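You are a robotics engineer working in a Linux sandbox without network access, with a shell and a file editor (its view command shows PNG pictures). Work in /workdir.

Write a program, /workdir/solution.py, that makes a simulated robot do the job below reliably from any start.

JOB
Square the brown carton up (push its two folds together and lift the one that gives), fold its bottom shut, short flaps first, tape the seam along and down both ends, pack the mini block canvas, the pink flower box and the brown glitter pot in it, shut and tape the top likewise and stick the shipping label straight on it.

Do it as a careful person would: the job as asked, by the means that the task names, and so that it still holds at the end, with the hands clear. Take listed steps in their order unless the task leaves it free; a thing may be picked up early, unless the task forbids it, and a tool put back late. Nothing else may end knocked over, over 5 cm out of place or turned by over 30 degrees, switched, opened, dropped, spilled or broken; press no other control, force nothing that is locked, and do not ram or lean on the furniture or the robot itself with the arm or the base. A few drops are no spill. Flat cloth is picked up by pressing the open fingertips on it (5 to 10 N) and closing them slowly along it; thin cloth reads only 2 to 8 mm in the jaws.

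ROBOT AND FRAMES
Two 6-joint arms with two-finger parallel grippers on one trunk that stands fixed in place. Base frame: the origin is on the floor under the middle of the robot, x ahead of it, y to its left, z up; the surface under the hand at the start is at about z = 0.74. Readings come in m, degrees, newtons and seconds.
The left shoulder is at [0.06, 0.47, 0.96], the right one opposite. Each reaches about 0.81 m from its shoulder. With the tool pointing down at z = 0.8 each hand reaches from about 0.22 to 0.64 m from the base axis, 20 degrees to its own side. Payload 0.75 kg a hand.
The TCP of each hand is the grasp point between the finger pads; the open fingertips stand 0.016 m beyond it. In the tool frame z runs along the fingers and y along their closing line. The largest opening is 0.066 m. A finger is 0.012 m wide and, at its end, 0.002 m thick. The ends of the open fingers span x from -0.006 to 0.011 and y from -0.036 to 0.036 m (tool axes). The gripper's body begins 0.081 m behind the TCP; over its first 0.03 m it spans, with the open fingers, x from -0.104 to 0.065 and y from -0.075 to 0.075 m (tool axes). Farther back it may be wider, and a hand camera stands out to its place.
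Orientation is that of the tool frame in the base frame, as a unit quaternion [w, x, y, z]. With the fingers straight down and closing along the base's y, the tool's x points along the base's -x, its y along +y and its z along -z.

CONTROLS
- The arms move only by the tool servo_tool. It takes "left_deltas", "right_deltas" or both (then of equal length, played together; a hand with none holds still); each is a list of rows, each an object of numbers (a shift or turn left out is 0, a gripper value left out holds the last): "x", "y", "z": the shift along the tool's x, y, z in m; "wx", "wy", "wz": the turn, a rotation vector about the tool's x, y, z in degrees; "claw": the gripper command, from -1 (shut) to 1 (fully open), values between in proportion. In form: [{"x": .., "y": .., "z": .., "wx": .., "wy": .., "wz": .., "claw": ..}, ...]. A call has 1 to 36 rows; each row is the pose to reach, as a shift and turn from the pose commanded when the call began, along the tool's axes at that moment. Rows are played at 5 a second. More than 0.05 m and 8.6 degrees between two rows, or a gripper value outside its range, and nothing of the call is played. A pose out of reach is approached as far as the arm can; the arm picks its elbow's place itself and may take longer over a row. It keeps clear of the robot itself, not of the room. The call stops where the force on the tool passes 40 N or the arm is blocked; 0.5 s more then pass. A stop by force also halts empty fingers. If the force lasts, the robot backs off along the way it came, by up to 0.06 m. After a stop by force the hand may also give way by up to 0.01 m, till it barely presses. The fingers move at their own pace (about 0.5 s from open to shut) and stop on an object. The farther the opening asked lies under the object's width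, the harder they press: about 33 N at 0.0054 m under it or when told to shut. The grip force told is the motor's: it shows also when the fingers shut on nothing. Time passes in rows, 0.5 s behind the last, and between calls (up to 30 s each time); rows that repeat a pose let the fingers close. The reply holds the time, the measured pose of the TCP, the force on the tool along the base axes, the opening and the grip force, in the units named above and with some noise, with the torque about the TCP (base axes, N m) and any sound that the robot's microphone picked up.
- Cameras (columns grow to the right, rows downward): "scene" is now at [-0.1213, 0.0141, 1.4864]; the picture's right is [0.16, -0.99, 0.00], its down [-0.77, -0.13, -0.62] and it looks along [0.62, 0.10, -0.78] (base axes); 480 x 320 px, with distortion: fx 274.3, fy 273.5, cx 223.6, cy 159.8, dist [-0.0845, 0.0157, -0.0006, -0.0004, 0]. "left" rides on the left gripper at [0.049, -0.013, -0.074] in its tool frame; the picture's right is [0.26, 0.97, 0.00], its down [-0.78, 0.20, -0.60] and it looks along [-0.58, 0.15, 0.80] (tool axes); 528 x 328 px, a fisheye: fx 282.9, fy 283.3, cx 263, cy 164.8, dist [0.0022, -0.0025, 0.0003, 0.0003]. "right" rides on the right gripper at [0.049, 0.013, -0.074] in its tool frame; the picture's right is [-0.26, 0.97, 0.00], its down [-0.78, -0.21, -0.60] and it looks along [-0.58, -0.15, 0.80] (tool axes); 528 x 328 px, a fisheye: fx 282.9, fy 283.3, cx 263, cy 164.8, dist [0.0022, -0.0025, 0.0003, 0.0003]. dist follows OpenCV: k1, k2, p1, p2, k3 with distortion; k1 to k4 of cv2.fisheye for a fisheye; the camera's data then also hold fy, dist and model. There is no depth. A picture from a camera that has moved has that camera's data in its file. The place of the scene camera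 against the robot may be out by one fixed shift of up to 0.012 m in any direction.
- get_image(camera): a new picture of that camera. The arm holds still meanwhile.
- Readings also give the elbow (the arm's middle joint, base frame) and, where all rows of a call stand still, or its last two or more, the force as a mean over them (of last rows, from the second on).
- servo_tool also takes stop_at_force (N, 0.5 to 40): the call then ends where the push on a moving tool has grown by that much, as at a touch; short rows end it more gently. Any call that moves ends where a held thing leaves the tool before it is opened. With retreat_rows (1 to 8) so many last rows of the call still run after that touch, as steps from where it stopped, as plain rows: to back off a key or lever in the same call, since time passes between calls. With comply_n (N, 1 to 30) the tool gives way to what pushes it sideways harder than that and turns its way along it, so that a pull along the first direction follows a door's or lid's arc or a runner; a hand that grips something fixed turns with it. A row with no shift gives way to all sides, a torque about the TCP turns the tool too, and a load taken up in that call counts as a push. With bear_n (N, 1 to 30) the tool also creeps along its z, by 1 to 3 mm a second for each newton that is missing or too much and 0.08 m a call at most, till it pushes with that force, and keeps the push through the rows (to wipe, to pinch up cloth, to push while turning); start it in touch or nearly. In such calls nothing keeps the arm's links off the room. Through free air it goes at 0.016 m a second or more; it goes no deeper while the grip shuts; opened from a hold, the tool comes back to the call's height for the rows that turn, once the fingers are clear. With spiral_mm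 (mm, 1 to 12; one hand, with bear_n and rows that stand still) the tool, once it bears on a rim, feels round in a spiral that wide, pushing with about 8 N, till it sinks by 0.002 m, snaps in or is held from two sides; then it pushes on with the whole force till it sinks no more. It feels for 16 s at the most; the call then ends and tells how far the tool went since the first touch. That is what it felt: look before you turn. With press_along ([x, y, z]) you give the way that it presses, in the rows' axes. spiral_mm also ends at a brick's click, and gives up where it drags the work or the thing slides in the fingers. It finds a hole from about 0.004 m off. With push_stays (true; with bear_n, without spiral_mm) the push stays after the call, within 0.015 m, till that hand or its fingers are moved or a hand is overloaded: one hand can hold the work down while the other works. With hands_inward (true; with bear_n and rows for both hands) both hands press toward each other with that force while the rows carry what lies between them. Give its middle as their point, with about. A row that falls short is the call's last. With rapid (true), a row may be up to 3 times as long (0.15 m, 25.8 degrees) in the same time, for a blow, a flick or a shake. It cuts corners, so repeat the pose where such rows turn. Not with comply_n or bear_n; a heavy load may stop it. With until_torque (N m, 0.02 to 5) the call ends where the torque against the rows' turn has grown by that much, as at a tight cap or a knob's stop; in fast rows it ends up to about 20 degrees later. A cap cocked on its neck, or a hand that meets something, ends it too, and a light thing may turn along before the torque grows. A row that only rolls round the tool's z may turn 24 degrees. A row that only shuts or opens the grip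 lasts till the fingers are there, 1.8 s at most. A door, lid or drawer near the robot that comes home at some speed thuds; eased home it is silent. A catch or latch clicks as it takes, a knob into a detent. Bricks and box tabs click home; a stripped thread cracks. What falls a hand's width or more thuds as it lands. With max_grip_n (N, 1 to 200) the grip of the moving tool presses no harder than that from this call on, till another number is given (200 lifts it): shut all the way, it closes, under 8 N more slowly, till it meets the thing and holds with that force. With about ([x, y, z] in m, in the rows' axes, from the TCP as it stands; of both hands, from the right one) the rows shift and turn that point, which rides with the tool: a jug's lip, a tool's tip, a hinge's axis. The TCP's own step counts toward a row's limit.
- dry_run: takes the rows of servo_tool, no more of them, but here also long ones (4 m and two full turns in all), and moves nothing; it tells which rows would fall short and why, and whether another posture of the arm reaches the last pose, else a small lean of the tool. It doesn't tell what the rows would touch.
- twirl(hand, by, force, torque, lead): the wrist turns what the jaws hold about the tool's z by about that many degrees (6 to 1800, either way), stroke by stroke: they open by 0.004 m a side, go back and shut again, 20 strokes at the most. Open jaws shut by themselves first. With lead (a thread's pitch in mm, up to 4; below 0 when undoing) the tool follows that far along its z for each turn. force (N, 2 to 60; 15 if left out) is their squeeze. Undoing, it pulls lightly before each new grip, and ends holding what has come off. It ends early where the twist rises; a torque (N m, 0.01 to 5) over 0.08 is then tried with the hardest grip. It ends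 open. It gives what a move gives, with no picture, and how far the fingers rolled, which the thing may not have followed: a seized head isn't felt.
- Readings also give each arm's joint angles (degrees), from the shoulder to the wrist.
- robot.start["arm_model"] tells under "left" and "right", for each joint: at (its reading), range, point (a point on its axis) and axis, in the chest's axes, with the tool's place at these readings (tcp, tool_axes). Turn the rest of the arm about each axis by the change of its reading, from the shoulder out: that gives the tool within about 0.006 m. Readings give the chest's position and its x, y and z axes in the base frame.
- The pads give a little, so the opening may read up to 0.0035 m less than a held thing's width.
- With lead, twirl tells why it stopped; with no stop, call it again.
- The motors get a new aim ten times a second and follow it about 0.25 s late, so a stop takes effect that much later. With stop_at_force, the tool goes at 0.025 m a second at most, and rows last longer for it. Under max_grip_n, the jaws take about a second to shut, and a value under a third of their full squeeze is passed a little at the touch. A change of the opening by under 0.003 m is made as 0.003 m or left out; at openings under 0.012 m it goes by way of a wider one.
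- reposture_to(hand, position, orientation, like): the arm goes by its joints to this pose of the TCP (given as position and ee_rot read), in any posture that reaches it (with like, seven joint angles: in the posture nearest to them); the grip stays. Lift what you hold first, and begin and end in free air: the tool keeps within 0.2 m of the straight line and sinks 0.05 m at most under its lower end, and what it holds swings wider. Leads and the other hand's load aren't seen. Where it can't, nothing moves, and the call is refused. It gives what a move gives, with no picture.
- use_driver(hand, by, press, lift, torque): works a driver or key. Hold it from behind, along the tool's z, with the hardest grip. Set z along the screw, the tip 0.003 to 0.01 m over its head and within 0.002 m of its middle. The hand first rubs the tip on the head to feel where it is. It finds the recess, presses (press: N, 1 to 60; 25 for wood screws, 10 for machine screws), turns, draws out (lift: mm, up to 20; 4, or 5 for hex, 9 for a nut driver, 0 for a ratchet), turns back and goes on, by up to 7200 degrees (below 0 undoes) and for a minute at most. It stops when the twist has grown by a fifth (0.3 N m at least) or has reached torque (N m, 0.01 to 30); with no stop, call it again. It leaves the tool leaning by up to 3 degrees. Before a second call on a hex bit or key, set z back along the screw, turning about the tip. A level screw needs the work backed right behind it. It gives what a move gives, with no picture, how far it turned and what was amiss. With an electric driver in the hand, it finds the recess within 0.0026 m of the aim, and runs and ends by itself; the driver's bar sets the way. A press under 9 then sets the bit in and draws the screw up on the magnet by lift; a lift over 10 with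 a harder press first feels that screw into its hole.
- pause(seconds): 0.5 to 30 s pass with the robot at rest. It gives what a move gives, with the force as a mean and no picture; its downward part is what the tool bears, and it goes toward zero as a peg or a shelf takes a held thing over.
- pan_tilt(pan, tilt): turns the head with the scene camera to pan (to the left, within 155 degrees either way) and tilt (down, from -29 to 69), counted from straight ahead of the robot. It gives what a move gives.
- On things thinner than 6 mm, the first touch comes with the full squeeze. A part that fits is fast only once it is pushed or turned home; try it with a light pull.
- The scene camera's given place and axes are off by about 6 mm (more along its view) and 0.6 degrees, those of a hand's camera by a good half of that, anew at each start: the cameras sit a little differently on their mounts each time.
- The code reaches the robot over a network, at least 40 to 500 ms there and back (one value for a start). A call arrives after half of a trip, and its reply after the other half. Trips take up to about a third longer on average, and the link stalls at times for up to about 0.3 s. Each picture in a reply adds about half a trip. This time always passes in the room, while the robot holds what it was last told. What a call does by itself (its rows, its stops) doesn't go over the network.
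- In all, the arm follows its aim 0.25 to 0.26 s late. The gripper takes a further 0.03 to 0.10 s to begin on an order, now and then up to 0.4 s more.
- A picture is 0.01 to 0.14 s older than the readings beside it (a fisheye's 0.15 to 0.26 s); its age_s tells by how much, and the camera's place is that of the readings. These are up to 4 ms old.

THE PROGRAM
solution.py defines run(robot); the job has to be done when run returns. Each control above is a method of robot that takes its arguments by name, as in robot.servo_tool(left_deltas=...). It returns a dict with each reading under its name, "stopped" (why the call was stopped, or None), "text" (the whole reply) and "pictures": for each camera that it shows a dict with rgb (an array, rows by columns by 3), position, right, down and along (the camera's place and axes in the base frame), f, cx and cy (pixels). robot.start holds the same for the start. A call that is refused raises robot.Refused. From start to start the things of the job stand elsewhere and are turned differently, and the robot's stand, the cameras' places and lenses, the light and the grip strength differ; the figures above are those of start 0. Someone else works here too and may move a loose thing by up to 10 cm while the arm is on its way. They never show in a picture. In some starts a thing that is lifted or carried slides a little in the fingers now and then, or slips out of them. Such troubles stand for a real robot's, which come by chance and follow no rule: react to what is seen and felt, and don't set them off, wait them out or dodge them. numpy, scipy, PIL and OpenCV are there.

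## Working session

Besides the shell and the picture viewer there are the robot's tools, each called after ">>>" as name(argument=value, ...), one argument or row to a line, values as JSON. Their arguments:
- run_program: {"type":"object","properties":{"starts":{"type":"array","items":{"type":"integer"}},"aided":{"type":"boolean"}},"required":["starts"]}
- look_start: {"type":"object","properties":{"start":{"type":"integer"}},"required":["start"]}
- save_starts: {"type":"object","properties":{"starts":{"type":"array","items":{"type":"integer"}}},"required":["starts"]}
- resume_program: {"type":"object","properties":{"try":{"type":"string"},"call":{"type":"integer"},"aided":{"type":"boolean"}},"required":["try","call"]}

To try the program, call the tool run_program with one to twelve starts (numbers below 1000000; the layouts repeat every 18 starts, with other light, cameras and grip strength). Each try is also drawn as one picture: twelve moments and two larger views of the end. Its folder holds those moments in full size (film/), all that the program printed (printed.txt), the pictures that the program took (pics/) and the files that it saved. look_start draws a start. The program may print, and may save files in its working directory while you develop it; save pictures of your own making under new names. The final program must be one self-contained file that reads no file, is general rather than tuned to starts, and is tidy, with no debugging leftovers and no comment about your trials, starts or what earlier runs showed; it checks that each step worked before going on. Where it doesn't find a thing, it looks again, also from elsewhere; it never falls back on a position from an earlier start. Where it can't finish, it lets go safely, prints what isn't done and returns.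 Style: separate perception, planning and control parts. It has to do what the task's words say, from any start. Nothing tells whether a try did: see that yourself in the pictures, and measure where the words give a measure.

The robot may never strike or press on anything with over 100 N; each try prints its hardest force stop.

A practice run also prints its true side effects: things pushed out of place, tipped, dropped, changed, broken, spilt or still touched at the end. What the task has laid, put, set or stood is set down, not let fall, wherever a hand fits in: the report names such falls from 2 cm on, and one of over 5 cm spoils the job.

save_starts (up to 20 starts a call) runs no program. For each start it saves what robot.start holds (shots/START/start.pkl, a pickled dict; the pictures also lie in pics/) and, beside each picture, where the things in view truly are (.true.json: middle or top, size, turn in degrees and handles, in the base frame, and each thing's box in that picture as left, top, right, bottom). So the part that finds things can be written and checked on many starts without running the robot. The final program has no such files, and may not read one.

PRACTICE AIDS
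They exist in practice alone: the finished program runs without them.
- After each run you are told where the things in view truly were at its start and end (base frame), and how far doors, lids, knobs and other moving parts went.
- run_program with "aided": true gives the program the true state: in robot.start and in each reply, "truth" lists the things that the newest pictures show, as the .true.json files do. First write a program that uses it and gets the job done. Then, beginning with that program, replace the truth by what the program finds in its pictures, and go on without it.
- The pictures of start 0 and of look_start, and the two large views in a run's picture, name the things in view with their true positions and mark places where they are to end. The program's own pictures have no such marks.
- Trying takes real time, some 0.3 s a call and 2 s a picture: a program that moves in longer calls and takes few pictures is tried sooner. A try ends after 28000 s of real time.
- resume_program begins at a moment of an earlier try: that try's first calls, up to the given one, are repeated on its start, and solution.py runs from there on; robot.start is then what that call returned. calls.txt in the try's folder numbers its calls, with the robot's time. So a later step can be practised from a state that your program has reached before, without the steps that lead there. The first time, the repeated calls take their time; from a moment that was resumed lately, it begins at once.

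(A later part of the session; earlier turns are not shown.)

```bash
cd /workdir && cat src/ways.py
```

```text
# ======================================================================================
# Planning: the ways of the hands for each step
# ======================================================================================

OPEN_TIP, SHUT_TIP = (0.002, 0, 0.016), (0.002, 0, 0.014)


def dragging(thing, goal, lean):
    """The right hand presses on top of the flat or lying carton and slides it along the table; flat, if goal is."""
    high, top = (np.vstack(place.solids())[:, 2].max() for place in (thing, goal))

    def pose(place, z, force=0.0):
        push = force * (0.3 * unit(at_height(goal.p - thing.p, 0)) - Z)
        return tip_at(at_height(place.p, z), tool(place.yaw - 80, lean), OPEN_TIP, OPEN, push)

    return [leg(right=pose(thing, high + 0.06)), leg(right=[pose(thing, top + 0.005), pose(thing, top - 0.004, 5)], step=0.012),
            leg(right=pose(goal, top - 0.004, 5), step=0.01, hold=1),
            leg(right=[pose(goal, top + 0.01), pose(goal, top + 0.1)], step=0.02)]


FOLD_GAPS = {"left": 0.005, "right": 0.014}


def at_fold(hand, fold, yaw, inward, z, lean, wider=0.0):
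    """The hand's front fingertip that far from the left fold and at that height; its rear one is lower."""
    side, gap = SIDE[hand], FOLD_GAPS[hand] + wider
    R = rot(Z, yaw - 90) @ rot(X, -side * lean) @ tool(0)
    return tip_at(at_height(fold - heading(yaw) * inward, TABLE + z), R, (0.002, -side * (gap / 2 + 0.002), 0.014), gap)


def squaring(flat, spot, goal, lifts=(0.0, 0.0), squeeze=19.0, gape=0.0):
    """The hands squeeze the folds of the flat carton, at spot along them, and raise the right one.

    That may lie higher than when new by gape. Meanwhile they bring the middle of the left fold to goal and turn the carton to face the robot.
    The right hand goes on far beyond square, so that the tube stays square. On the way back it rolls over,
    which levers its fingertip out of the card's edge.
    """
    first, last = flat.fold + heading(flat.yaw + 90) * spot, goal - X * spot

    def hands(angle, force=0.0, off=0.0, rise=0.0, lean=30):
        t, span = ramp(angle, 30, 80), vec(LENGTH + WIDTH * cos(angle), WIDTH * sin(angle))
        fold, yaw = first + (last - first) * t, flat.yaw + (90 - flat.yaw) * t
        push = unit(span) * force * np.interp(angle, (8, 15, 30, 50), (1, 0.65, 0.35, 0.2))
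        low = np.interp(angle, (12, 20, 30), (0.0035, 0.010, 0.019))
        high = max(0.0078 + gape, BOARD + span[1] - 0.005 * ramp(angle, 30, 80))
        left = at_fold("left", fold, yaw, 0.001 - off, low + rise + lifts[0], np.interp(angle, (50, 90), (30, 52)))
        right = at_fold("right", fold, yaw, span[0] - 0.001 + off, high + rise + lifts[1], lean, 2 * gape)
        along = heading(yaw) * push[0] * ramp(angle, 110, 80)
        return left._replace(push=-along), right._replace(push=along - Z * push[1])

    def raising(angles, step):
        return leg(*map(list, zip(*(hands(angle, squeeze) for angle in angles))), step=step, hold=2)

    return [leg(*hands(0, 0, 0.013, 0.055)), leg(*hands(0, 0, 0.01, 0.001), step=0.012, hold=2), leg(*hands(0), step=0.003),
            raising((0, 0, 4, 8, 12), 0.006), raising((20, 25, 30), 0.012), raising(range(35, 96, 5), 0.012),
            leg(left=[hands(95, 0, 0.04, 0.02)[0], at_fold("left", last, 90, -0.13, 0.2, 40)]),
            leg(right=[hands(angle, squeeze)[1] for angle in range(100, 137, 4)], step=0.012, hold=3),
            leg(right=[hands(angle, lean=np.interp(angle, (92, 120), (-25, 30)))[1] for angle in range(132, 91, -4)], step=0.012),
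            leg(right=[hands(92, 0, 0.006, 0.012, -25)[1], hands(92, 0, 0.015, 0.06, -25)[1]], step=0.01)]


NEXT_UP = {"back": "bottom", "bottom": "front", "front": "top"}
# How far beyond and above its middle the carton is held when it is set down with that side up.
GRIPS = {"bottom": (0.035, 0), "front": (0, 0.033), "top": (0.03, 0.04)}


def hugging(carton, goal, left_pitch=6, right_pitch=13):
    """The hands take the carton by its end walls, lift it, and set it down as goal, which may be a quarter turn on.

    At the end their fingers lie side by side, pitched down.
    """
    roll, grip = (0, (0, 0.038)) if goal.up == carton.up else (90, GRIPS[goal.up])
    pitches, turn = {"left": left_pitch, "right": right_pitch}, wrap(goal.yaw - carton.yaw)
    outline = np.vstack(carton.solids()) - carton.p

    def pose(hand, t, lift, off, force=0.0):
        R = rot(Z, turn * t) @ rot(carton.along, roll * t)
        along = R @ carton.along
        centre = at_height(carton.p + (goal.p - carton.p) * t, TABLE + lift - (outline @ R[2]).min())
        back = rot(along, -roll * (1 - t))
        out, down, pitch = along * SIDE[hand], back @ -Z, pitches[hand]
        z, x = down * sin(pitch) - out * cos(pitch), down * cos(pitch) + out * sin(pitch)
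        p = centre + back @ (np.cross(along, Z) * grip[0] + Z * grip[1]) + out * (END + off)
        return tip_at(p, np.column_stack([x, np.cross(z, x), z]), OPEN_TIP, OPEN, -out * force)

    held = (-0.004, 7)
    return [both(lambda hand: pose(hand, 0, 0.03, 0.04)), both(lambda hand: pose(hand, 0, 0, 0.02), hold=1),
            both(lambda hand: [pose(hand, 0, 0, 0), pose(hand, 0, 0, *held)], step=0.006, hold=2),
            both(lambda hand: pose(hand, 0, 0.02, *held), step=0.01),
            both(lambda hand: [pose(hand, t, 0.02, *held) for t in np.linspace(0, 1, 10)], step=0.02, turn=5, hold=1),
            both(lambda hand: pose(hand, 1, 0, *held), step=0.006, hold=2),
            both(lambda hand: [pose(hand, 1, 0, 0), pose(hand, 1, 0, 0.02)], step=0.008),
            both(lambda hand: pose(hand, 1, 0.02, 0.035))]


def righting(carton):
    return hugging(carton, Carton.resting(carton.p - X * 0.03, 97, "top", 90, carton.flaps))


def at_tails(carton, hand, far, high):
    """The hand's camera looks at the end wall on its side."""
    side = SIDE[hand]
    return [leg(**{hand: looking(hand, carton.at(side * (END + far), 0, LID + high), carton.at(side * END, 0, LID - 0.02))})]


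def on_flap(out, hinge, angle, radius, off):
    """A point outside a flap that is folded in by angle, and the flap's outward normal."""
    normal = out * cos(angle) + Z * sin(angle)
    return hinge + (Z * cos(angle) - out * sin(angle)) * radius + normal * off, normal


def pushing_flap(out, hinge, angle, radius, lean, off=0.002, force=0.0):
    """Open fingers side by side on a flap. They do not slide on it as long as they are about square to it."""
    p, normal = on_flap(out, hinge, angle, radius, off)
    tip = np.interp(angle + lean - 90, (-25, 25), (-0.003, 0.0065)), 0, 0.016
    return tip_at(p, tool(bearing(-out), lean), tip, OPEN, -normal * force)


def flap_force(angle):
    return np.interp(angle, (0, 15, 60, 90), (0, 4.7, 4.7, 6))


def counter_force(angle):
    """What the other hand has to bear of the push on a flap."""
    return flap_force(angle) * max(0.0, cos(angle) - 0.2 * sin(angle))


def folding_short(carton, hand):
    """A hand pushes in the short flap on its side; the other hand holds against it, near the hinge of the other one.

    The carton would shear or tip if the fingers slid, so both hands begin square to the card.
    """
    out, angles = carton.along * SIDE[hand], range(0, 96, 5)
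    standing = carton.flaps[carton.upper, "short"][HANDS.index(OTHER[hand])] < 15

    def pushing(angle, off=0.002, force=0.0):
        lean = np.interp(angle, (8, 45), (81, 45))
        radius = np.interp(angle, (58, 82), (0.064, 0.042))
        return pushing_flap(out, carton.at(SIDE[hand] * (END - BOARD / 2), 0, SHORT_HINGE), angle, radius, lean, off, force)

    def holding(off, force=0.0):
        hinge = carton.at(-SIDE[hand] * END, 0, SHORT_HINGE)
        return pushing_flap(-out, hinge, 0, 0.028 if standing else -0.012, 81, off, force)

    def hands(pushes, holds, **pace):
        return leg(**{hand: pushes, OTHER[hand]: holds}, **pace)

    return [hands(pushing(0, 0.03), holding(0.03)), hands(pushing(0), holding(0), step=0.01, hold=1),
            hands([pushing(a, force=flap_force(a)) for a in angles], [holding(0, counter_force(a)) for a in angles], step=0.01, hold=2),
            leg(**{hand: [pushing(a) for a in range(95, 39, -11)]}, step=0.015),
            hands(shifted(pushing(40), (out + Z) * 0.06), holding(0.035))]


def pinching(carton, side, gap, z):
    s = END - BOARD / 2 + np.interp(gap, (0.04, OPEN), (0.004, 0.013)) - gap / 2
    return tip_at(carton.at(side * s, 0.01, SHORT_HINGE + z), tool(carton.yaw - 90, 8), (0.002, 0, 0.015), gap)


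def creasing(carton, side):
    """The right hand pinches a short flap against its wall, after which it stays below the long flaps."""
    def pose(gap, z):
        return pinching(carton, side, gap, z)

    return [leg(right=pose(OPEN, 0.12)), leg(right=pose(OPEN, 0.03)), leg(right=pose(OPEN, -0.03), step=0.01, hold=1),
            leg(right=[pose(gap, -0.03) for gap in np.linspace(0.06, 0.02, 7)]), leg(right=pose(0.011, -0.03), hold=12),
            leg(right=[pose(gap, -0.025) for gap in np.linspace(0.016, OPEN, 6)] + [pose(OPEN, 0.03), pose(OPEN, 0.12)], step=0.02)]


def folding_long(carton):
    """The right hand pushes the near long flap in and holds it down; then the left hand pushes in the far one.

    Before that the left hand holds against the right one, low on the far flap.
    """
    away, angles = np.cross(carton.along, Z), range(0, 91, 5)

    def near(angle, off=0.002, force=0.0):
        return pushing_flap(-away, carton.at(0.04, BOARD / 2 - FLANK, LONG_HINGE), angle, 0.064, np.clip(86 - angle, 10, 76), off, force)

    def far(angle, radius=0.062, off=0.003, force=0.0):
        p, normal = on_flap(away, carton.at(0.055, FLANK - BOARD / 2, LONG_HINGE), angle, radius, off)
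        return tip_at(p, tool(max(carton.yaw + 150, 262), np.interp(angle, (0, 90), (72, 60))), SHUT_TIP, 0.0, -normal * force)

    return [leg(shifted(far(0, off=0.035), carton.along * 0.08 + Z * 0.02), shifted(near(0, 0.02), Z * 0.05)),
            leg(far(0, 0.038, 0.025), near(0, 0.015)), leg(far(0, 0.038), near(0), step=0.008, hold=1),
            leg([far(0, 0.038, force=counter_force(a)) for a in angles], [near(a, force=flap_force(a)) for a in angles], step=0.008),
            leg([far(0, 0.038, 0.012), far(0, off=0.012)], [near(90, force=7)] * 2, step=0.012),
            leg(left=[far(a, force=flap_force(a)) for a in angles[:-1]], step=0.008, hold=2),
            leg([far(a) for a in range(80, 29, -10)], [near(a) for a in range(80, 29, -10)], step=0.012),
            leg(shifted(far(30), away * 0.02 + carton.along * 0.05 + Z * 0.08),
                shifted(near(30), -away * 0.02 - carton.along * 0.05 + Z * 0.08))]


def folding(carton):
    return folding_short(carton, "left") + folding_short(carton, "right")


def holding_shut(carton, z, force=0.0):
    """The left hand's open fingers astride the seam."""
    return tip_at(carton.at(0.07, 0, LID + z), tool(min(carton.yaw + 180, 277), 52), (0.0065, 0, 0.016), OPEN, -Z * force)


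def holding_corner(carton, z, force=0.0):
    """The left hand's shut fingers on the far left corner, where the gun can pass them."""
    return tip_at(carton.at(0.065, 0.062, LID + z), tool(carton.yaw + 145, 60), (0.0065, 0, 0.014), 0.0, -Z * force)


def pressing_shut(carton):
    return [leg(left=holding_shut(carton, 0.1)), leg(left=holding_shut(carton, 0.055)),
            leg(left=[holding_shut(carton, 0.02, 5), holding_shut(carton, 0, 13)], step=0.008, hold=2)]


def grasp_of(item, turn, lean, tilt=0.0):
    """The fingers astride an item, leaning along it."""
    yaw = item.yaw + turn
    return Pose(item.p + Z * max(0.0265, item.size[2] - 0.004), rot(heading(yaw), tilt) @ tool(yaw, lean), OPEN)


def before(grasp, back=0.1):
    """Where the hand's camera has a clear view of what the hand is about to take."""
    return shifted(grasp, grasp.R @ vec(0.025, 0, -back))


def picking(hand, item, *how):
    grasp = grasp_of(item, *how)
    return [leg(**{hand: before(grasp)}), leg(**{hand: shifted(grasp, Z * 0.035)}, hold=1), leg(**{hand: grasp}, step=0.01, hold=1)]


def carrying(hand, item, goal, *how):
    """From the grasp of an item to where it stands as goal."""
    start, end = (grasp_of(place, *how)._replace(gap=None) for place in (item, goal))
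    return [leg(**{hand: shifted(start, Z * 0.048)}, step=0.015), leg(**{hand: shifted(end, Z * 0.048)}),
            leg(**{hand: [shifted(end, Z * 0.012), end]}, step=0.012, hold=2)]


STOWING_LEAN = 12
# Each item's tilt across the carton, which sets it beside the middle with the hand in the middle; and the height of its bed.
BEDS = {"mini block canvas": (24, 0.012), "pink flower box": (-14, 0.012), "brown glitter pot": (-5, 0.046)}


def stowing(carton, item):
    """The right hand lowers an item between the standing flaps."""
    tilt, bed = BEDS[item.name]
    R = rot(carton.along, tilt) @ tool(carton.yaw, STOWING_LEAN)
    rise = (grasp_of(item, 0, 0).p - item.p)[2] * cos(tilt) + item.size[1] / 2 * sin(abs(tilt))
    p = carton.at(-0.004, 0.0875 * R[:, 2] @ np.cross(carton.along, Z), bed + rise - LID)
    above = Pose(at_height(p, carton.p[2] + LEGS + 0.06), R)
    return [leg(right=above, hold=2), leg(right=Pose(p + Z * 0.07, R), step=0.015),
            leg(right=Pose(p + Z * 0.015, R), step=0.01), leg(right=Pose(p, R), step=0.005, hold=2)]


def holding_gun(held, gun):
    """The pose of the hand that has the gun so in its fingers, for the gun to be in that place."""
    R = gun.R @ held.R.T
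    return Pose(gun.p - R @ held.p, R)


def taking_gun(gun):
    grasp = holding_gun(Gun.held(), gun)._replace(gap=0.053)
    return [leg(right=before(grasp, 0.12)._replace(gap=OPEN)), leg(right=shifted(grasp, Z * 0.045), hold=1),
            leg(right=grasp, step=0.012, hold=2)]


def rolling(carton, held, s, z, tilt, along=0.0, up=0.0, n=0.0):
    """The gun's roller at s along the seam, n across it and z above the lid, its handle raised by tilt, pushing along and up."""
    R = np.column_stack([-carton.along, np.cross(carton.along, np.cross(Z, carton.along)), np.cross(Z, carton.along)]) @ rot(Z, -tilt)
    pose = holding_gun(held, Gun(carton.at(s, n, LID + z) - R @ Gun.ROLLER, R))
    return pose._replace(push=carton.along * along + Z * up)


ROLLED = END + 0.012  # where the roller is when it touches an end wall
TAPE_WAY = {  # arguments for rolling; on the left wall the gun gives, so that its roller is lower and nearer than aimed
    "come": [(-0.16, 0.03, 74), (-0.15, -0.053, 76)],
    "touch": [(-ROLLED, -0.053, 76), (-ROLLED, -0.053, 76, 6)],
    "climb": [(-ROLLED, -0.02, 76, 6, 2), (-ROLLED, -0.005, 74, 5, 3), (-ROLLED, 0.022, 72, 0, 3), (-0.108, 0.022, 68, 1),
              (-0.106, 0.012, 68, 1, -7), (-0.05, 0.012, 68, 2, -7)],
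    "cross": [(0.02, 0.012, 60, 2, -7), (0.085, 0.012, 50, 2, -6)],
    "round": [(0.108, 0.012, 45, 2, -5), (0.112, 0.013, 45, 2, -1), (0.138, 0.01, 40, 1), (0.136, -0.014, 30)],
    "descend": [(ROLLED, -0.014, 26, 0, 0, 0.003), (ROLLED, -0.012, 26, -6, 0, 0.006), (ROLLED, -0.012, 26, -6, 0, 0.006),
                (ROLLED, -0.052, 26, -6, -1, 0.006)],
    "cut": [(ROLLED, z, tilt, -7, 0, 0.008) for z, tilt in ((-0.046, 38), (-0.044, 44), (-0.04, 49), (-0.034, 53))],
    "leave": [(0.15, -0.04, 45), (0.17, 0.04, 70), (0.05, 0.1, 70), (-0.12, 0.06, 65)]}


def taping(carton, held):
    return [leg(right=[rolling(carton, held, *place) for place in way]) for way in TAPE_WAY.values()]


def sealing(carton):
    """What the hands have to reach while the seam is taped."""
    return [leg(left=[holding_shut(carton, 0), holding_corner(carton, 0)])] + taping(carton, Gun.held(0.005))


def laying_down(gun, slide, droop, turn):
    """The gun is set down; if its nose has sunk, that touches first and the table raises it."""
    pose = holding_gun(Gun.held(slide, 0, turn), gun)
    rise = 0.2 * sin(max(0.0, droop))
    return [leg(right=shifted(pose, Z * (rise + 0.05))), leg(right=shifted(pose, Z * (rise + 0.015)), step=0.015),
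            leg(right=pose, step=0.006, hold=2)]


LABEL_BITE = 0.018


def taking_label(label):
    """The left hand's fingers go above and below the free end of the label, and then draw it off its feeder."""
    def pose(inward, z=0.0, gap=None):
        return tip_at(label.at((inward - Label.HALF[0], 0, z)), tool(label.yaw, 74, 90), SHUT_TIP, gap)

    return [leg(left=pose(-0.05, 0.05, 0.025)), leg(left=pose(-0.02), hold=1), leg(left=pose(LABEL_BITE), step=0.008, hold=2),
            leg(left=[pose(0, 0.005), pose(-0.03, 0.01), pose(-0.09, 0.02), pose(-0.1, 0.1)], step=0.008)]


def label_on(carton):
    """The label in its place, lengthwise on the near long flap."""
    return Label(carton.at(0, -0.03, LID), carton.yaw)


def labelling(label):
    """The left hand lays the label down, far end first; the right hand holds it while the left one lets go, and wipes it on."""
    def laying(s, z, lean, gap=None):
        return tip_at(label.at((s, 0, z)), tool(label.yaw + 180, lean, 90), SHUT_TIP, gap)

    def above(s, z, force=0.0):
        return tip_at(label.at((s, 0, z)), tool(label.yaw - 30, 26, -30), OPEN_TIP, 0.04, -Z * force)

    def wipe(start, end):
        return [above(start, 0.02), above(start, 0.004), above(start, -0.001, 6), above(end, -0.001, 6)]

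    return [leg(laying(0.05, 0.11, 70), above(-0.1, 0.1)),
            leg(left=[laying(0.033, 0.07, 70), laying(0.033, 0.055, 70), laying(0.038, 0.04, 70), laying(0.042, 0.025, 68),
                      laying(0.044, 0.012, 65)], step=0.008, hold=1),
            leg(right=above(-0.045, 0.05)), leg(right=wipe(-0.04, -0.04), step=0.008, hold=1),
            leg(left=[laying(0.044, 0.012, 65, 0.012)] * 3 + [laying(0.075, 0.012, 65), laying(0.12, 0.06, 65)], step=0.008),
            leg(left=laying(0.2, 0.12, 65)),
            leg(right=[above(-0.04, 0.02)] + wipe(-0.02, 0.055) + [above(0.055, 0.02)] + wipe(-0.02, -0.055), step=0.008),
            leg(right=[above(-0.055, 0.02), above(-0.055, 0.1)])]


# ======================================================================================
# Planning: where the work is done
# ======================================================================================

CARTON, GUN, LABEL, LEAFLET = "brown carton", "tape gun", "shipping label", "leaflet"
ITEMS = tuple(Item.SIZES)
SQUARING_GOAL, LYING_SPOT = vec(0.40, -0.06, TABLE), vec(0.41, -0.18, TABLE)
# Places for the carton (x, y and yaw), and the plans that the hands have to reach there.
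Site = namedtuple("Site", "places plans")
FOLDING = Site(list(itertools.product((0.385, 0.4), (-0.185, -0.17), (98, 95, 101))), [folding])
TAPING = Site(list(itertools.product((0.382,), (-0.197, -0.183, -0.21), (113, 110, 116))), [folding_long, sealing])
LYING = Site(list(itertools.product((0.42, 0.405), (-0.185, -0.17, -0.155), (94, 90, 98))), [righting])
LABELLING = Site(TAPING.places + FOLDING.places, [lambda carton: labelling(label_on(carton))])
OUT_OF_THE_WAY = [(apart((x, y), (0.36, 0.14)), vec(x, y, TABLE), yaw) for x in (0.34, 0.38, 0.42, 0.46)
                  for y in np.arange(0.12, 0.34, 0.04) for yaw in (-20, -60)]
RELAY_ROOM = [Block.spanning((0.28, -0.04, TABLE), (0.40, 0.07, 1.0))]
WORK_ROOM = [Block.spanning((0.25, -0.32, TABLE), (0.55, -0.015, 1.0)),
             Block.spanning((-0.14, -0.10, 0), (0.17, 0.10, 0.2)).placed(vec(0.39, -0.18, TABLE), rot(Z, 112))]


def nearness(blocks, others):
    points = np.vstack([block.points(0.02) for block in blocks])
    return min(other.distance(points).min() for other in others)


def clearing(planner, flat, items):
    """How far to slide the flat carton before it is squared up, and the names of the items that are in the way."""
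    fixed = planner.blocks(ignore=("table", "platform", CARTON) + ITEMS)
    best, top = None, -np.inf
    goals = [flat.p] + [vec(x, y, TABLE) for x in (0.39, 0.41, 0.43) for y in np.arange(-0.23, -0.1, 0.02)]
    for goal in sorted(goals, key=lambda p: apart(p, flat.p)):
        by = goal - flat.p
        cost = 0.2 * by.any() + np.linalg.norm(by)
        if 1 - cost <= top:
            break
        swept = [flat.nudged((*by[:2] * t, 0)).blocks()[0] for t in (0.33, 0.67, 1)] if by.any() else []
        if swept and nearness(swept, fixed) < min(0.012, nearness(flat.blocks(), fixed)):
            continue
        for spot in (0, 0.03, -0.03):
            plan = squaring(flat.nudged((*by[:2], 0)), spot, SQUARING_GOAL)
            value = planner.worth(plan, ("table", CARTON) + ITEMS, top + cost) - cost - abs(spot)
            if value <= top:
                continue
            line = planner.track("left", joined(plan)["left"]).joints[::2]
            hand = np.vstack([planner.body("left", q, FOLD_GAPS["left"])[0] for q in line])
            blocking = [item.name for item in items if item.blocks()[0].distance(hand).min() < 0.009
                        or nearness(item.blocks(), swept + WORK_ROOM) < 0.008]
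            if value - 0.3 * len(blocking) > top:
                best, top = (by, blocking), value - 0.3 * len(blocking)
    return best


def suitability(planner, carton, site):
    return min(planner.worth(make(carton), (CARTON,)) for make in site.plans)


def best_hug(planner, carton, up, site):
    """How best to set the carton down at a site, with that side up: the worth, and the arguments for hugging."""
    goals = [Carton.resting(vec(x, y, 0), yaw, up, 90, carton.flaps) for x, y, yaw in site.places]
    costs = [k / 50 - min(0.6, suitability(planner, goal, site)) for k, goal in enumerate(goals)]
    options = [(cost - min(costs) + (left + right - 16) / 25, goal, left, right)
               for cost, goal in zip(costs, goals) for left in (6, 14)[:1 + (up == carton.up)] for right in (10, 13, 16)]
    return planner.best(options, lambda *how: hugging(carton, *how), (CARTON,))


def grasp_options(item, turns=(0, 180)):
    turns = np.arange(0, 360, 30) if item.round else turns
    return [(lean / 150 + abs(tilt) / 25, turn, lean, tilt) for turn in turns for lean in (10, 22, 35) for tilt in (0, 8, -8)]


def moving(planner, hand, item, places):
    """How best to move an item to one of the places (cost, point, yaw): its worth, the item there and the grasp."""
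    def plan(goal, *how):
        return picking(hand, item, *how) + carrying(hand, item, goal, *how)

    others = planner.blocks(ignore=("table", "platform", item.name))
    grasps = [(cost + 1 - planner.worth(picking(hand, item, *how), (item.name,)), *how) for cost, *how in grasp_options(item)]
    options = []
    for cost, turn, lean, tilt in sorted(grasps)[:4]:
        for extra, p, yaw in places:
            goal = item._replace(p=p, yaw=yaw - turn)
            room = nearness(goal.blocks(), others)
            if room > 0.01:
                options.append((cost + extra + max(0.0, 0.03 - room) * 20, goal, turn, lean, tilt))
    if not options:
        raise Trouble(f"there is no room to put the {item.name}")
    return planner.best(options, plan, (item.name,))


def relays(planner, item):
    """Places where the left hand can leave an item for the right one: their cost, point and yaw."""
    places = [(vec(x, y, TABLE), yaw) for x in (0.335, 0.31, 0.36) for y in (0.015, 0.03, 0.0) for yaw in (15, 0)]
    worth = [planner.worth(picking("right", item._replace(p=p, yaw=yaw), 0, STOWING_LEAN), ITEMS) for p, yaw in places]
    return [(1 - value + k / 100, p, yaw) for k, (value, (p, yaw)) in enumerate(zip(worth, places)) if value > 0]
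```

```bash
cd /workdir && sed -n 48,292p src/job.py
```

```text
        if self.spot(name, self.shot("scene"), span, turn):
            return self.things[name]
        self.park()
        if self.spot(name, self.shot("scene"), max(span, 0.3), 90):
            return self.things[name]
        for hand, x in itertools.product(HANDS, (0.3, 0.45)):
            pose = looking(hand, vec(x, 0.3 * SIDE[hand] - 0.1, 1.12), at_height(self.things[name].p, TABLE))
            if hand in self.table and self.planner.worth([leg(**{hand: pose})]) > 0:
                self.go(hand, [pose])
                found = self.spot(name, self.shot(hand), 0.25, 90)
                self.park(hand)
                if found:
                    return found
        raise Trouble(f"the {name} is nowhere to be seen")

    def sure(self, thing, rival):
        """How far the head's picture shows a thing rather than its rival."""
        return favours(self.shot("scene"), thing, rival)

    def recognise(self, *cartons):
        """Looks which of these the carton is like now."""
        shot = self.shot("scene")
        self.note(CARTON, max((locate(shot, carton, 0.12, 24) for carton in cartons), key=lambda found: found[1])[0])

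    def back_off(self, hand, *offsets):
        """Shifts a hand as far as it reaches."""
        with contextlib.suppress(Trouble):
            self.bot.shift(hand, *offsets, step=0.015)

    def let_go(self):
        """Takes the empty hands off whatever they touch, and parks them."""
        hands = [hand for hand in HANDS if not len(self.planner.load[hand])]
        for hand in hands:
            if self.planner.clearance(hand, [self.bot.posture(hand)], OPEN) < 0.015:
                back = -self.bot.aim(hand).R[:, 2] * 0.03
                self.back_off(hand, back + Z * 0.005, back + Z * 0.06)
        self.park(*hands)

    def go(self, hand, poses):
        """Takes the hand round all things to the first of the poses, in a posture that suits the others too."""
        bot, planner = self.bot, self.planner
        end, gap = planner.track(hand, poses, bot.posture(hand)).joints[0], poses[0].gap
        other = planner.body(OTHER[hand], bot.posture(OTHER[hand]), OPEN)
        for _ in range(5):
            why = bot.travel(hand, planner.route(hand, bot.posture(hand), end, OPEN if gap is None else gap, other), gap)
            if not why and np.abs(bot.readings(hand) + bot.arms[hand].offset - end).max() < 8:
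                return
            bot.resync(hand)
            if not bot.now["stopped"] and planner.clearance(hand, [bot.posture(hand), end], OPEN) > 0.06:
                with contextlib.suppress(Trouble):
                    bot.swing_to(hand, end)
        raise Trouble(f"the {hand} hand does not get to {np.round(poses[0].p, 2)}")

    def park(self, *hands):
        for hand in hands or HANDS:
            if np.linalg.norm(self.bot.aim(hand).p - HOME[hand].p) > 0.01:
                self.go(hand, [HOME[hand]])

    def approach(self, plan):
        for hand, poses in joined(plan).items():
            self.go(hand, poses)

    def follow(self, plan, lenient=False):
        """Takes the hands through the legs of a plan; if lenient, also when something springs out of the fingers."""
        for ways, pace in plan:
            why = self.bot.move(**ways, **pace, lenient=lenient)
            if why:
                raise Trouble(f"a hand was stopped ({why})")

    def choose(self, options, make, ignore=()):
        """The plan for the best of the options."""
        value, arguments = self.planner.best(options, make, ignore)
        if value < -0.5:
            raise Trouble("the hands have no room or no reach for it")
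        return arguments

    def begin(self, name, make):
        """Brings the hands to the start of the plan make(thing), and returns the plan once the thing is still there."""
        thing = self.find(name)
        for _ in range(4):
            plan = make(thing)
            self.approach(plan)
            old, thing = thing, self.find(name)
            if moved(old, thing) < 0.012:
                return make(thing)
        raise Trouble(f"the {name} keeps moving")


class Job(Worker):
    """The steps of the job; each ends with a check that it has worked."""

    def __init__(self, robot):
        super().__init__(robot)
        self.slip = self.gun_home = self.taken = None
        self.failures, self.gape, self.has_label = 0, 0.0, False

    def attempt(self, step, *arguments):
        """Does a step, and again after a failure, from hands that are empty and clear."""
        for self.failures in range(TRIES):
            try:
                return step(*arguments)
            except Trouble as trouble:
                last = trouble
                self.recover()
        raise last

    def recover(self):
        for action in (self.withdraw_gun, self.put_item_back, self.let_go, self.put_gun_back, self.park):
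            with contextlib.suppress(Trouble):
                action()

    def look_round(self):
        """Finds the things on the table, and how the arms and the cameras are off."""
        self.bot.call("pan_tilt", pan=-10, tilt=48)
        self.planner.things["unseen"] = [Block.spanning((0.62, -1, 0), (1, 1, 1.0)), Block.spanning((0, -1, 0), (1, 1, 0.84))]
        self.park()
        self.table["scene"] = table_colour([self.bot.picture("scene")])
        self.things = {CARTON: Flat(MIDDLE, 90), GUN: Gun.lying(MIDDLE - Y * 0.33, 0),
                       LABEL: Label(at_height(MIDDLE + Y * 0.3, Label.FED), 0), LEAFLET: Leaflet(MIDDLE + X * 0.18, 0)}
        self.things.update({name: Item(MIDDLE + Y * 0.25, 0, name) for name in ITEMS})
        self.spot(LEAFLET, self.shot("scene"), 0.22, 32)
        self.calibrate()
        shot = self.shot("scene")
        self.spot(LEAFLET, shot)
        for name in (GUN, LABEL) + ITEMS:
            if not self.spot(name, shot, 0.3, 90 if name in ITEMS else 60):
                self.find(name, 0.4, 90)
        del self.planner.things["unseen"]

    def calibrate(self):
        for _ in range(3):
            flat, views = self.find(CARTON, 0.26, 60), {hand: [] for hand in HANDS}
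            for hand, eyes in CALIBRATION_EYES.items():
                for eye, roll in eyes:
                    pose = looking(hand, vec(*eye), flat.p, roll)
                    if self.planner.worth([leg(**{hand: pose})], ("unseen",)) > 0:
                        self.go(hand, [pose])
                        views[hand].append(self.bot.picture(hand))
                self.park(hand)
                self.table[hand] = table_colour(views[hand])
            scene = Shot(self.bot.picture("scene"), self.table["scene"])
            if moved(flat, self.find(CARTON)) < 0.005:
                arms, head, fit = calibrate(flat, scene, {hand: [Shot(v, self.table[hand]) for v in views[hand]] for hand in HANDS})
                if fit > 0.55:
                    self.bot.arms.update(arms)
                    self.head = head
                    return
        raise Trouble("the cameras' pictures do not agree")

    def make_room(self):
        """Moves items that are in the way, and slides the flat carton to where both hands get at its folds."""
        for _ in range(6):
            flat = self.find(CARTON)
            by, blocking = clearing(self.planner, flat, [self.find(name, turn=90) for name in ITEMS])
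            if blocking:
                self.move_item("left", max(blocking, key=lambda name: self.things[name].p[1]), OUT_OF_THE_WAY)
            elif np.linalg.norm(by) > 0.012:
                self.drag_carton(flat.nudged((*by[:2], 0)))
            else:
                return

    def drag_carton(self, goal):
        def make(carton, lean):
            return dragging(carton, goal, lean)

        lean, = self.choose([(lean / 100, lean) for lean in (0, 6, 12)], lambda lean: make(self.carton, lean), (CARTON, "table"))
        self.follow(self.begin(CARTON, lambda carton: make(carton, lean))[1:])
        self.note(CARTON, goal)
        self.park()
        self.find(CARTON)

    def take_item(self, hand, name, how_for):
        """Grips an item; how_for(item) tells how, and that is returned."""
        for _ in range(4):
            old = self.find(name, turn=90)
            how = how_for(old)
            self.approach(picking(hand, old, *how))
            item = self.spot(name, self.shot(hand), 0.035, 12)
            if item and moved(old, item) < 0.02:
                self.follow(picking(hand, item, *how)[1:])
                self.bot.grip(hand, 0.0, 7, 8)
                if self.holds(hand, item):
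                    grasp = grasp_of(item, *how)._replace(gap=None)
                    self.taken = hand, item, grasp
                    self.planner.load[hand] = (corners(item.blocks()[0]) - grasp.p) @ grasp.R
                    del self.planner.things[name]
                    return how
                self.release(hand)
            self.park(hand)
        raise Trouble(f"the {hand} hand gets no hold of the {name}")

    def holds(self, hand, item):
        return abs(self.bot.gap(hand) + 0.002 - item.size[1]) < 0.007

    def release(self, hand, rise=0.07):
        self.taken, self.planner.load[hand] = None, np.zeros((0, 3))
        self.bot.grip(hand, OPEN, 4)
        self.bot.shift(hand, Z * rise, step=0.018)

    def put_item_back(self):
        """If a hand was stopped with an item, sets that down where it was taken."""
        if self.taken:
            hand, item, grasp = self.taken
            if self.bot.gap(hand) > 0.02:
                self.go(hand, [shifted(grasp, Z * 0.048)])
                self.follow([leg(**{hand: grasp}, step=0.012, hold=2)])
            self.note(item.name, item)
            self.release(hand)

    def move_item(self, hand, name, places):
        goals = []

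        def how_for(item):
            value, (goal, *how) = moving(self.planner, hand, item, places)
            if value < -0.5:
                raise Trouble(f"the {hand} hand has no room or no reach for the {name}")
            goals.append(goal)
            return how

        how = self.take_item(hand, name, how_for)
        self.follow(carrying(hand, self.things[name], goals[-1], *how))
        self.note(name, goals[-1])
        self.release(hand)
        self.park(hand)

    def square(self):
        """Squares the carton up; if a try has left it partly open, it is first pressed flat again."""
        if not isinstance(self.carton, Flat):
            self.drag_carton(Flat(at_height(self.carton.p + Y * 0.03, TABLE), self.carton.yaw))
            self.gape = 0.0025
        self.make_room()
        options = [(abs(spot) * 3 + k / 10, spot, SQUARING_GOAL + by)
                   for spot in (0, 0.02, -0.02, 0.035, -0.035) for k, by in enumerate((ZERO, Y * 0.015, -X * 0.015))]
        spot, goal = self.choose(options, lambda *how: squaring(self.carton, *how), ("table", CARTON))
        plan, flat = self.begin(CARTON, lambda flat: squaring(flat, spot, goal, gape=self.gape)), self.carton
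        try:
            self.follow(plan[:1])
            lifts = [self.feel_table(hand, plan[1].ways[hand][0]) for hand in HANDS]
            plan = squaring(flat, spot, goal, lifts, min(19 + 3 * self.failures, 26), self.gape)
            self.follow(plan[2:5])
            if self.sure(Carton.opened(flat.fold, flat.yaw, 30), tilted(flat, 12)) < 0:
                self.follow(plan[3:4] + plan[1:2])
                raise Trouble("the right fold does not give")
            self.note(CARTON, Carton.opened(goal, 90, 88))
            self.follow(plan[5:])
```

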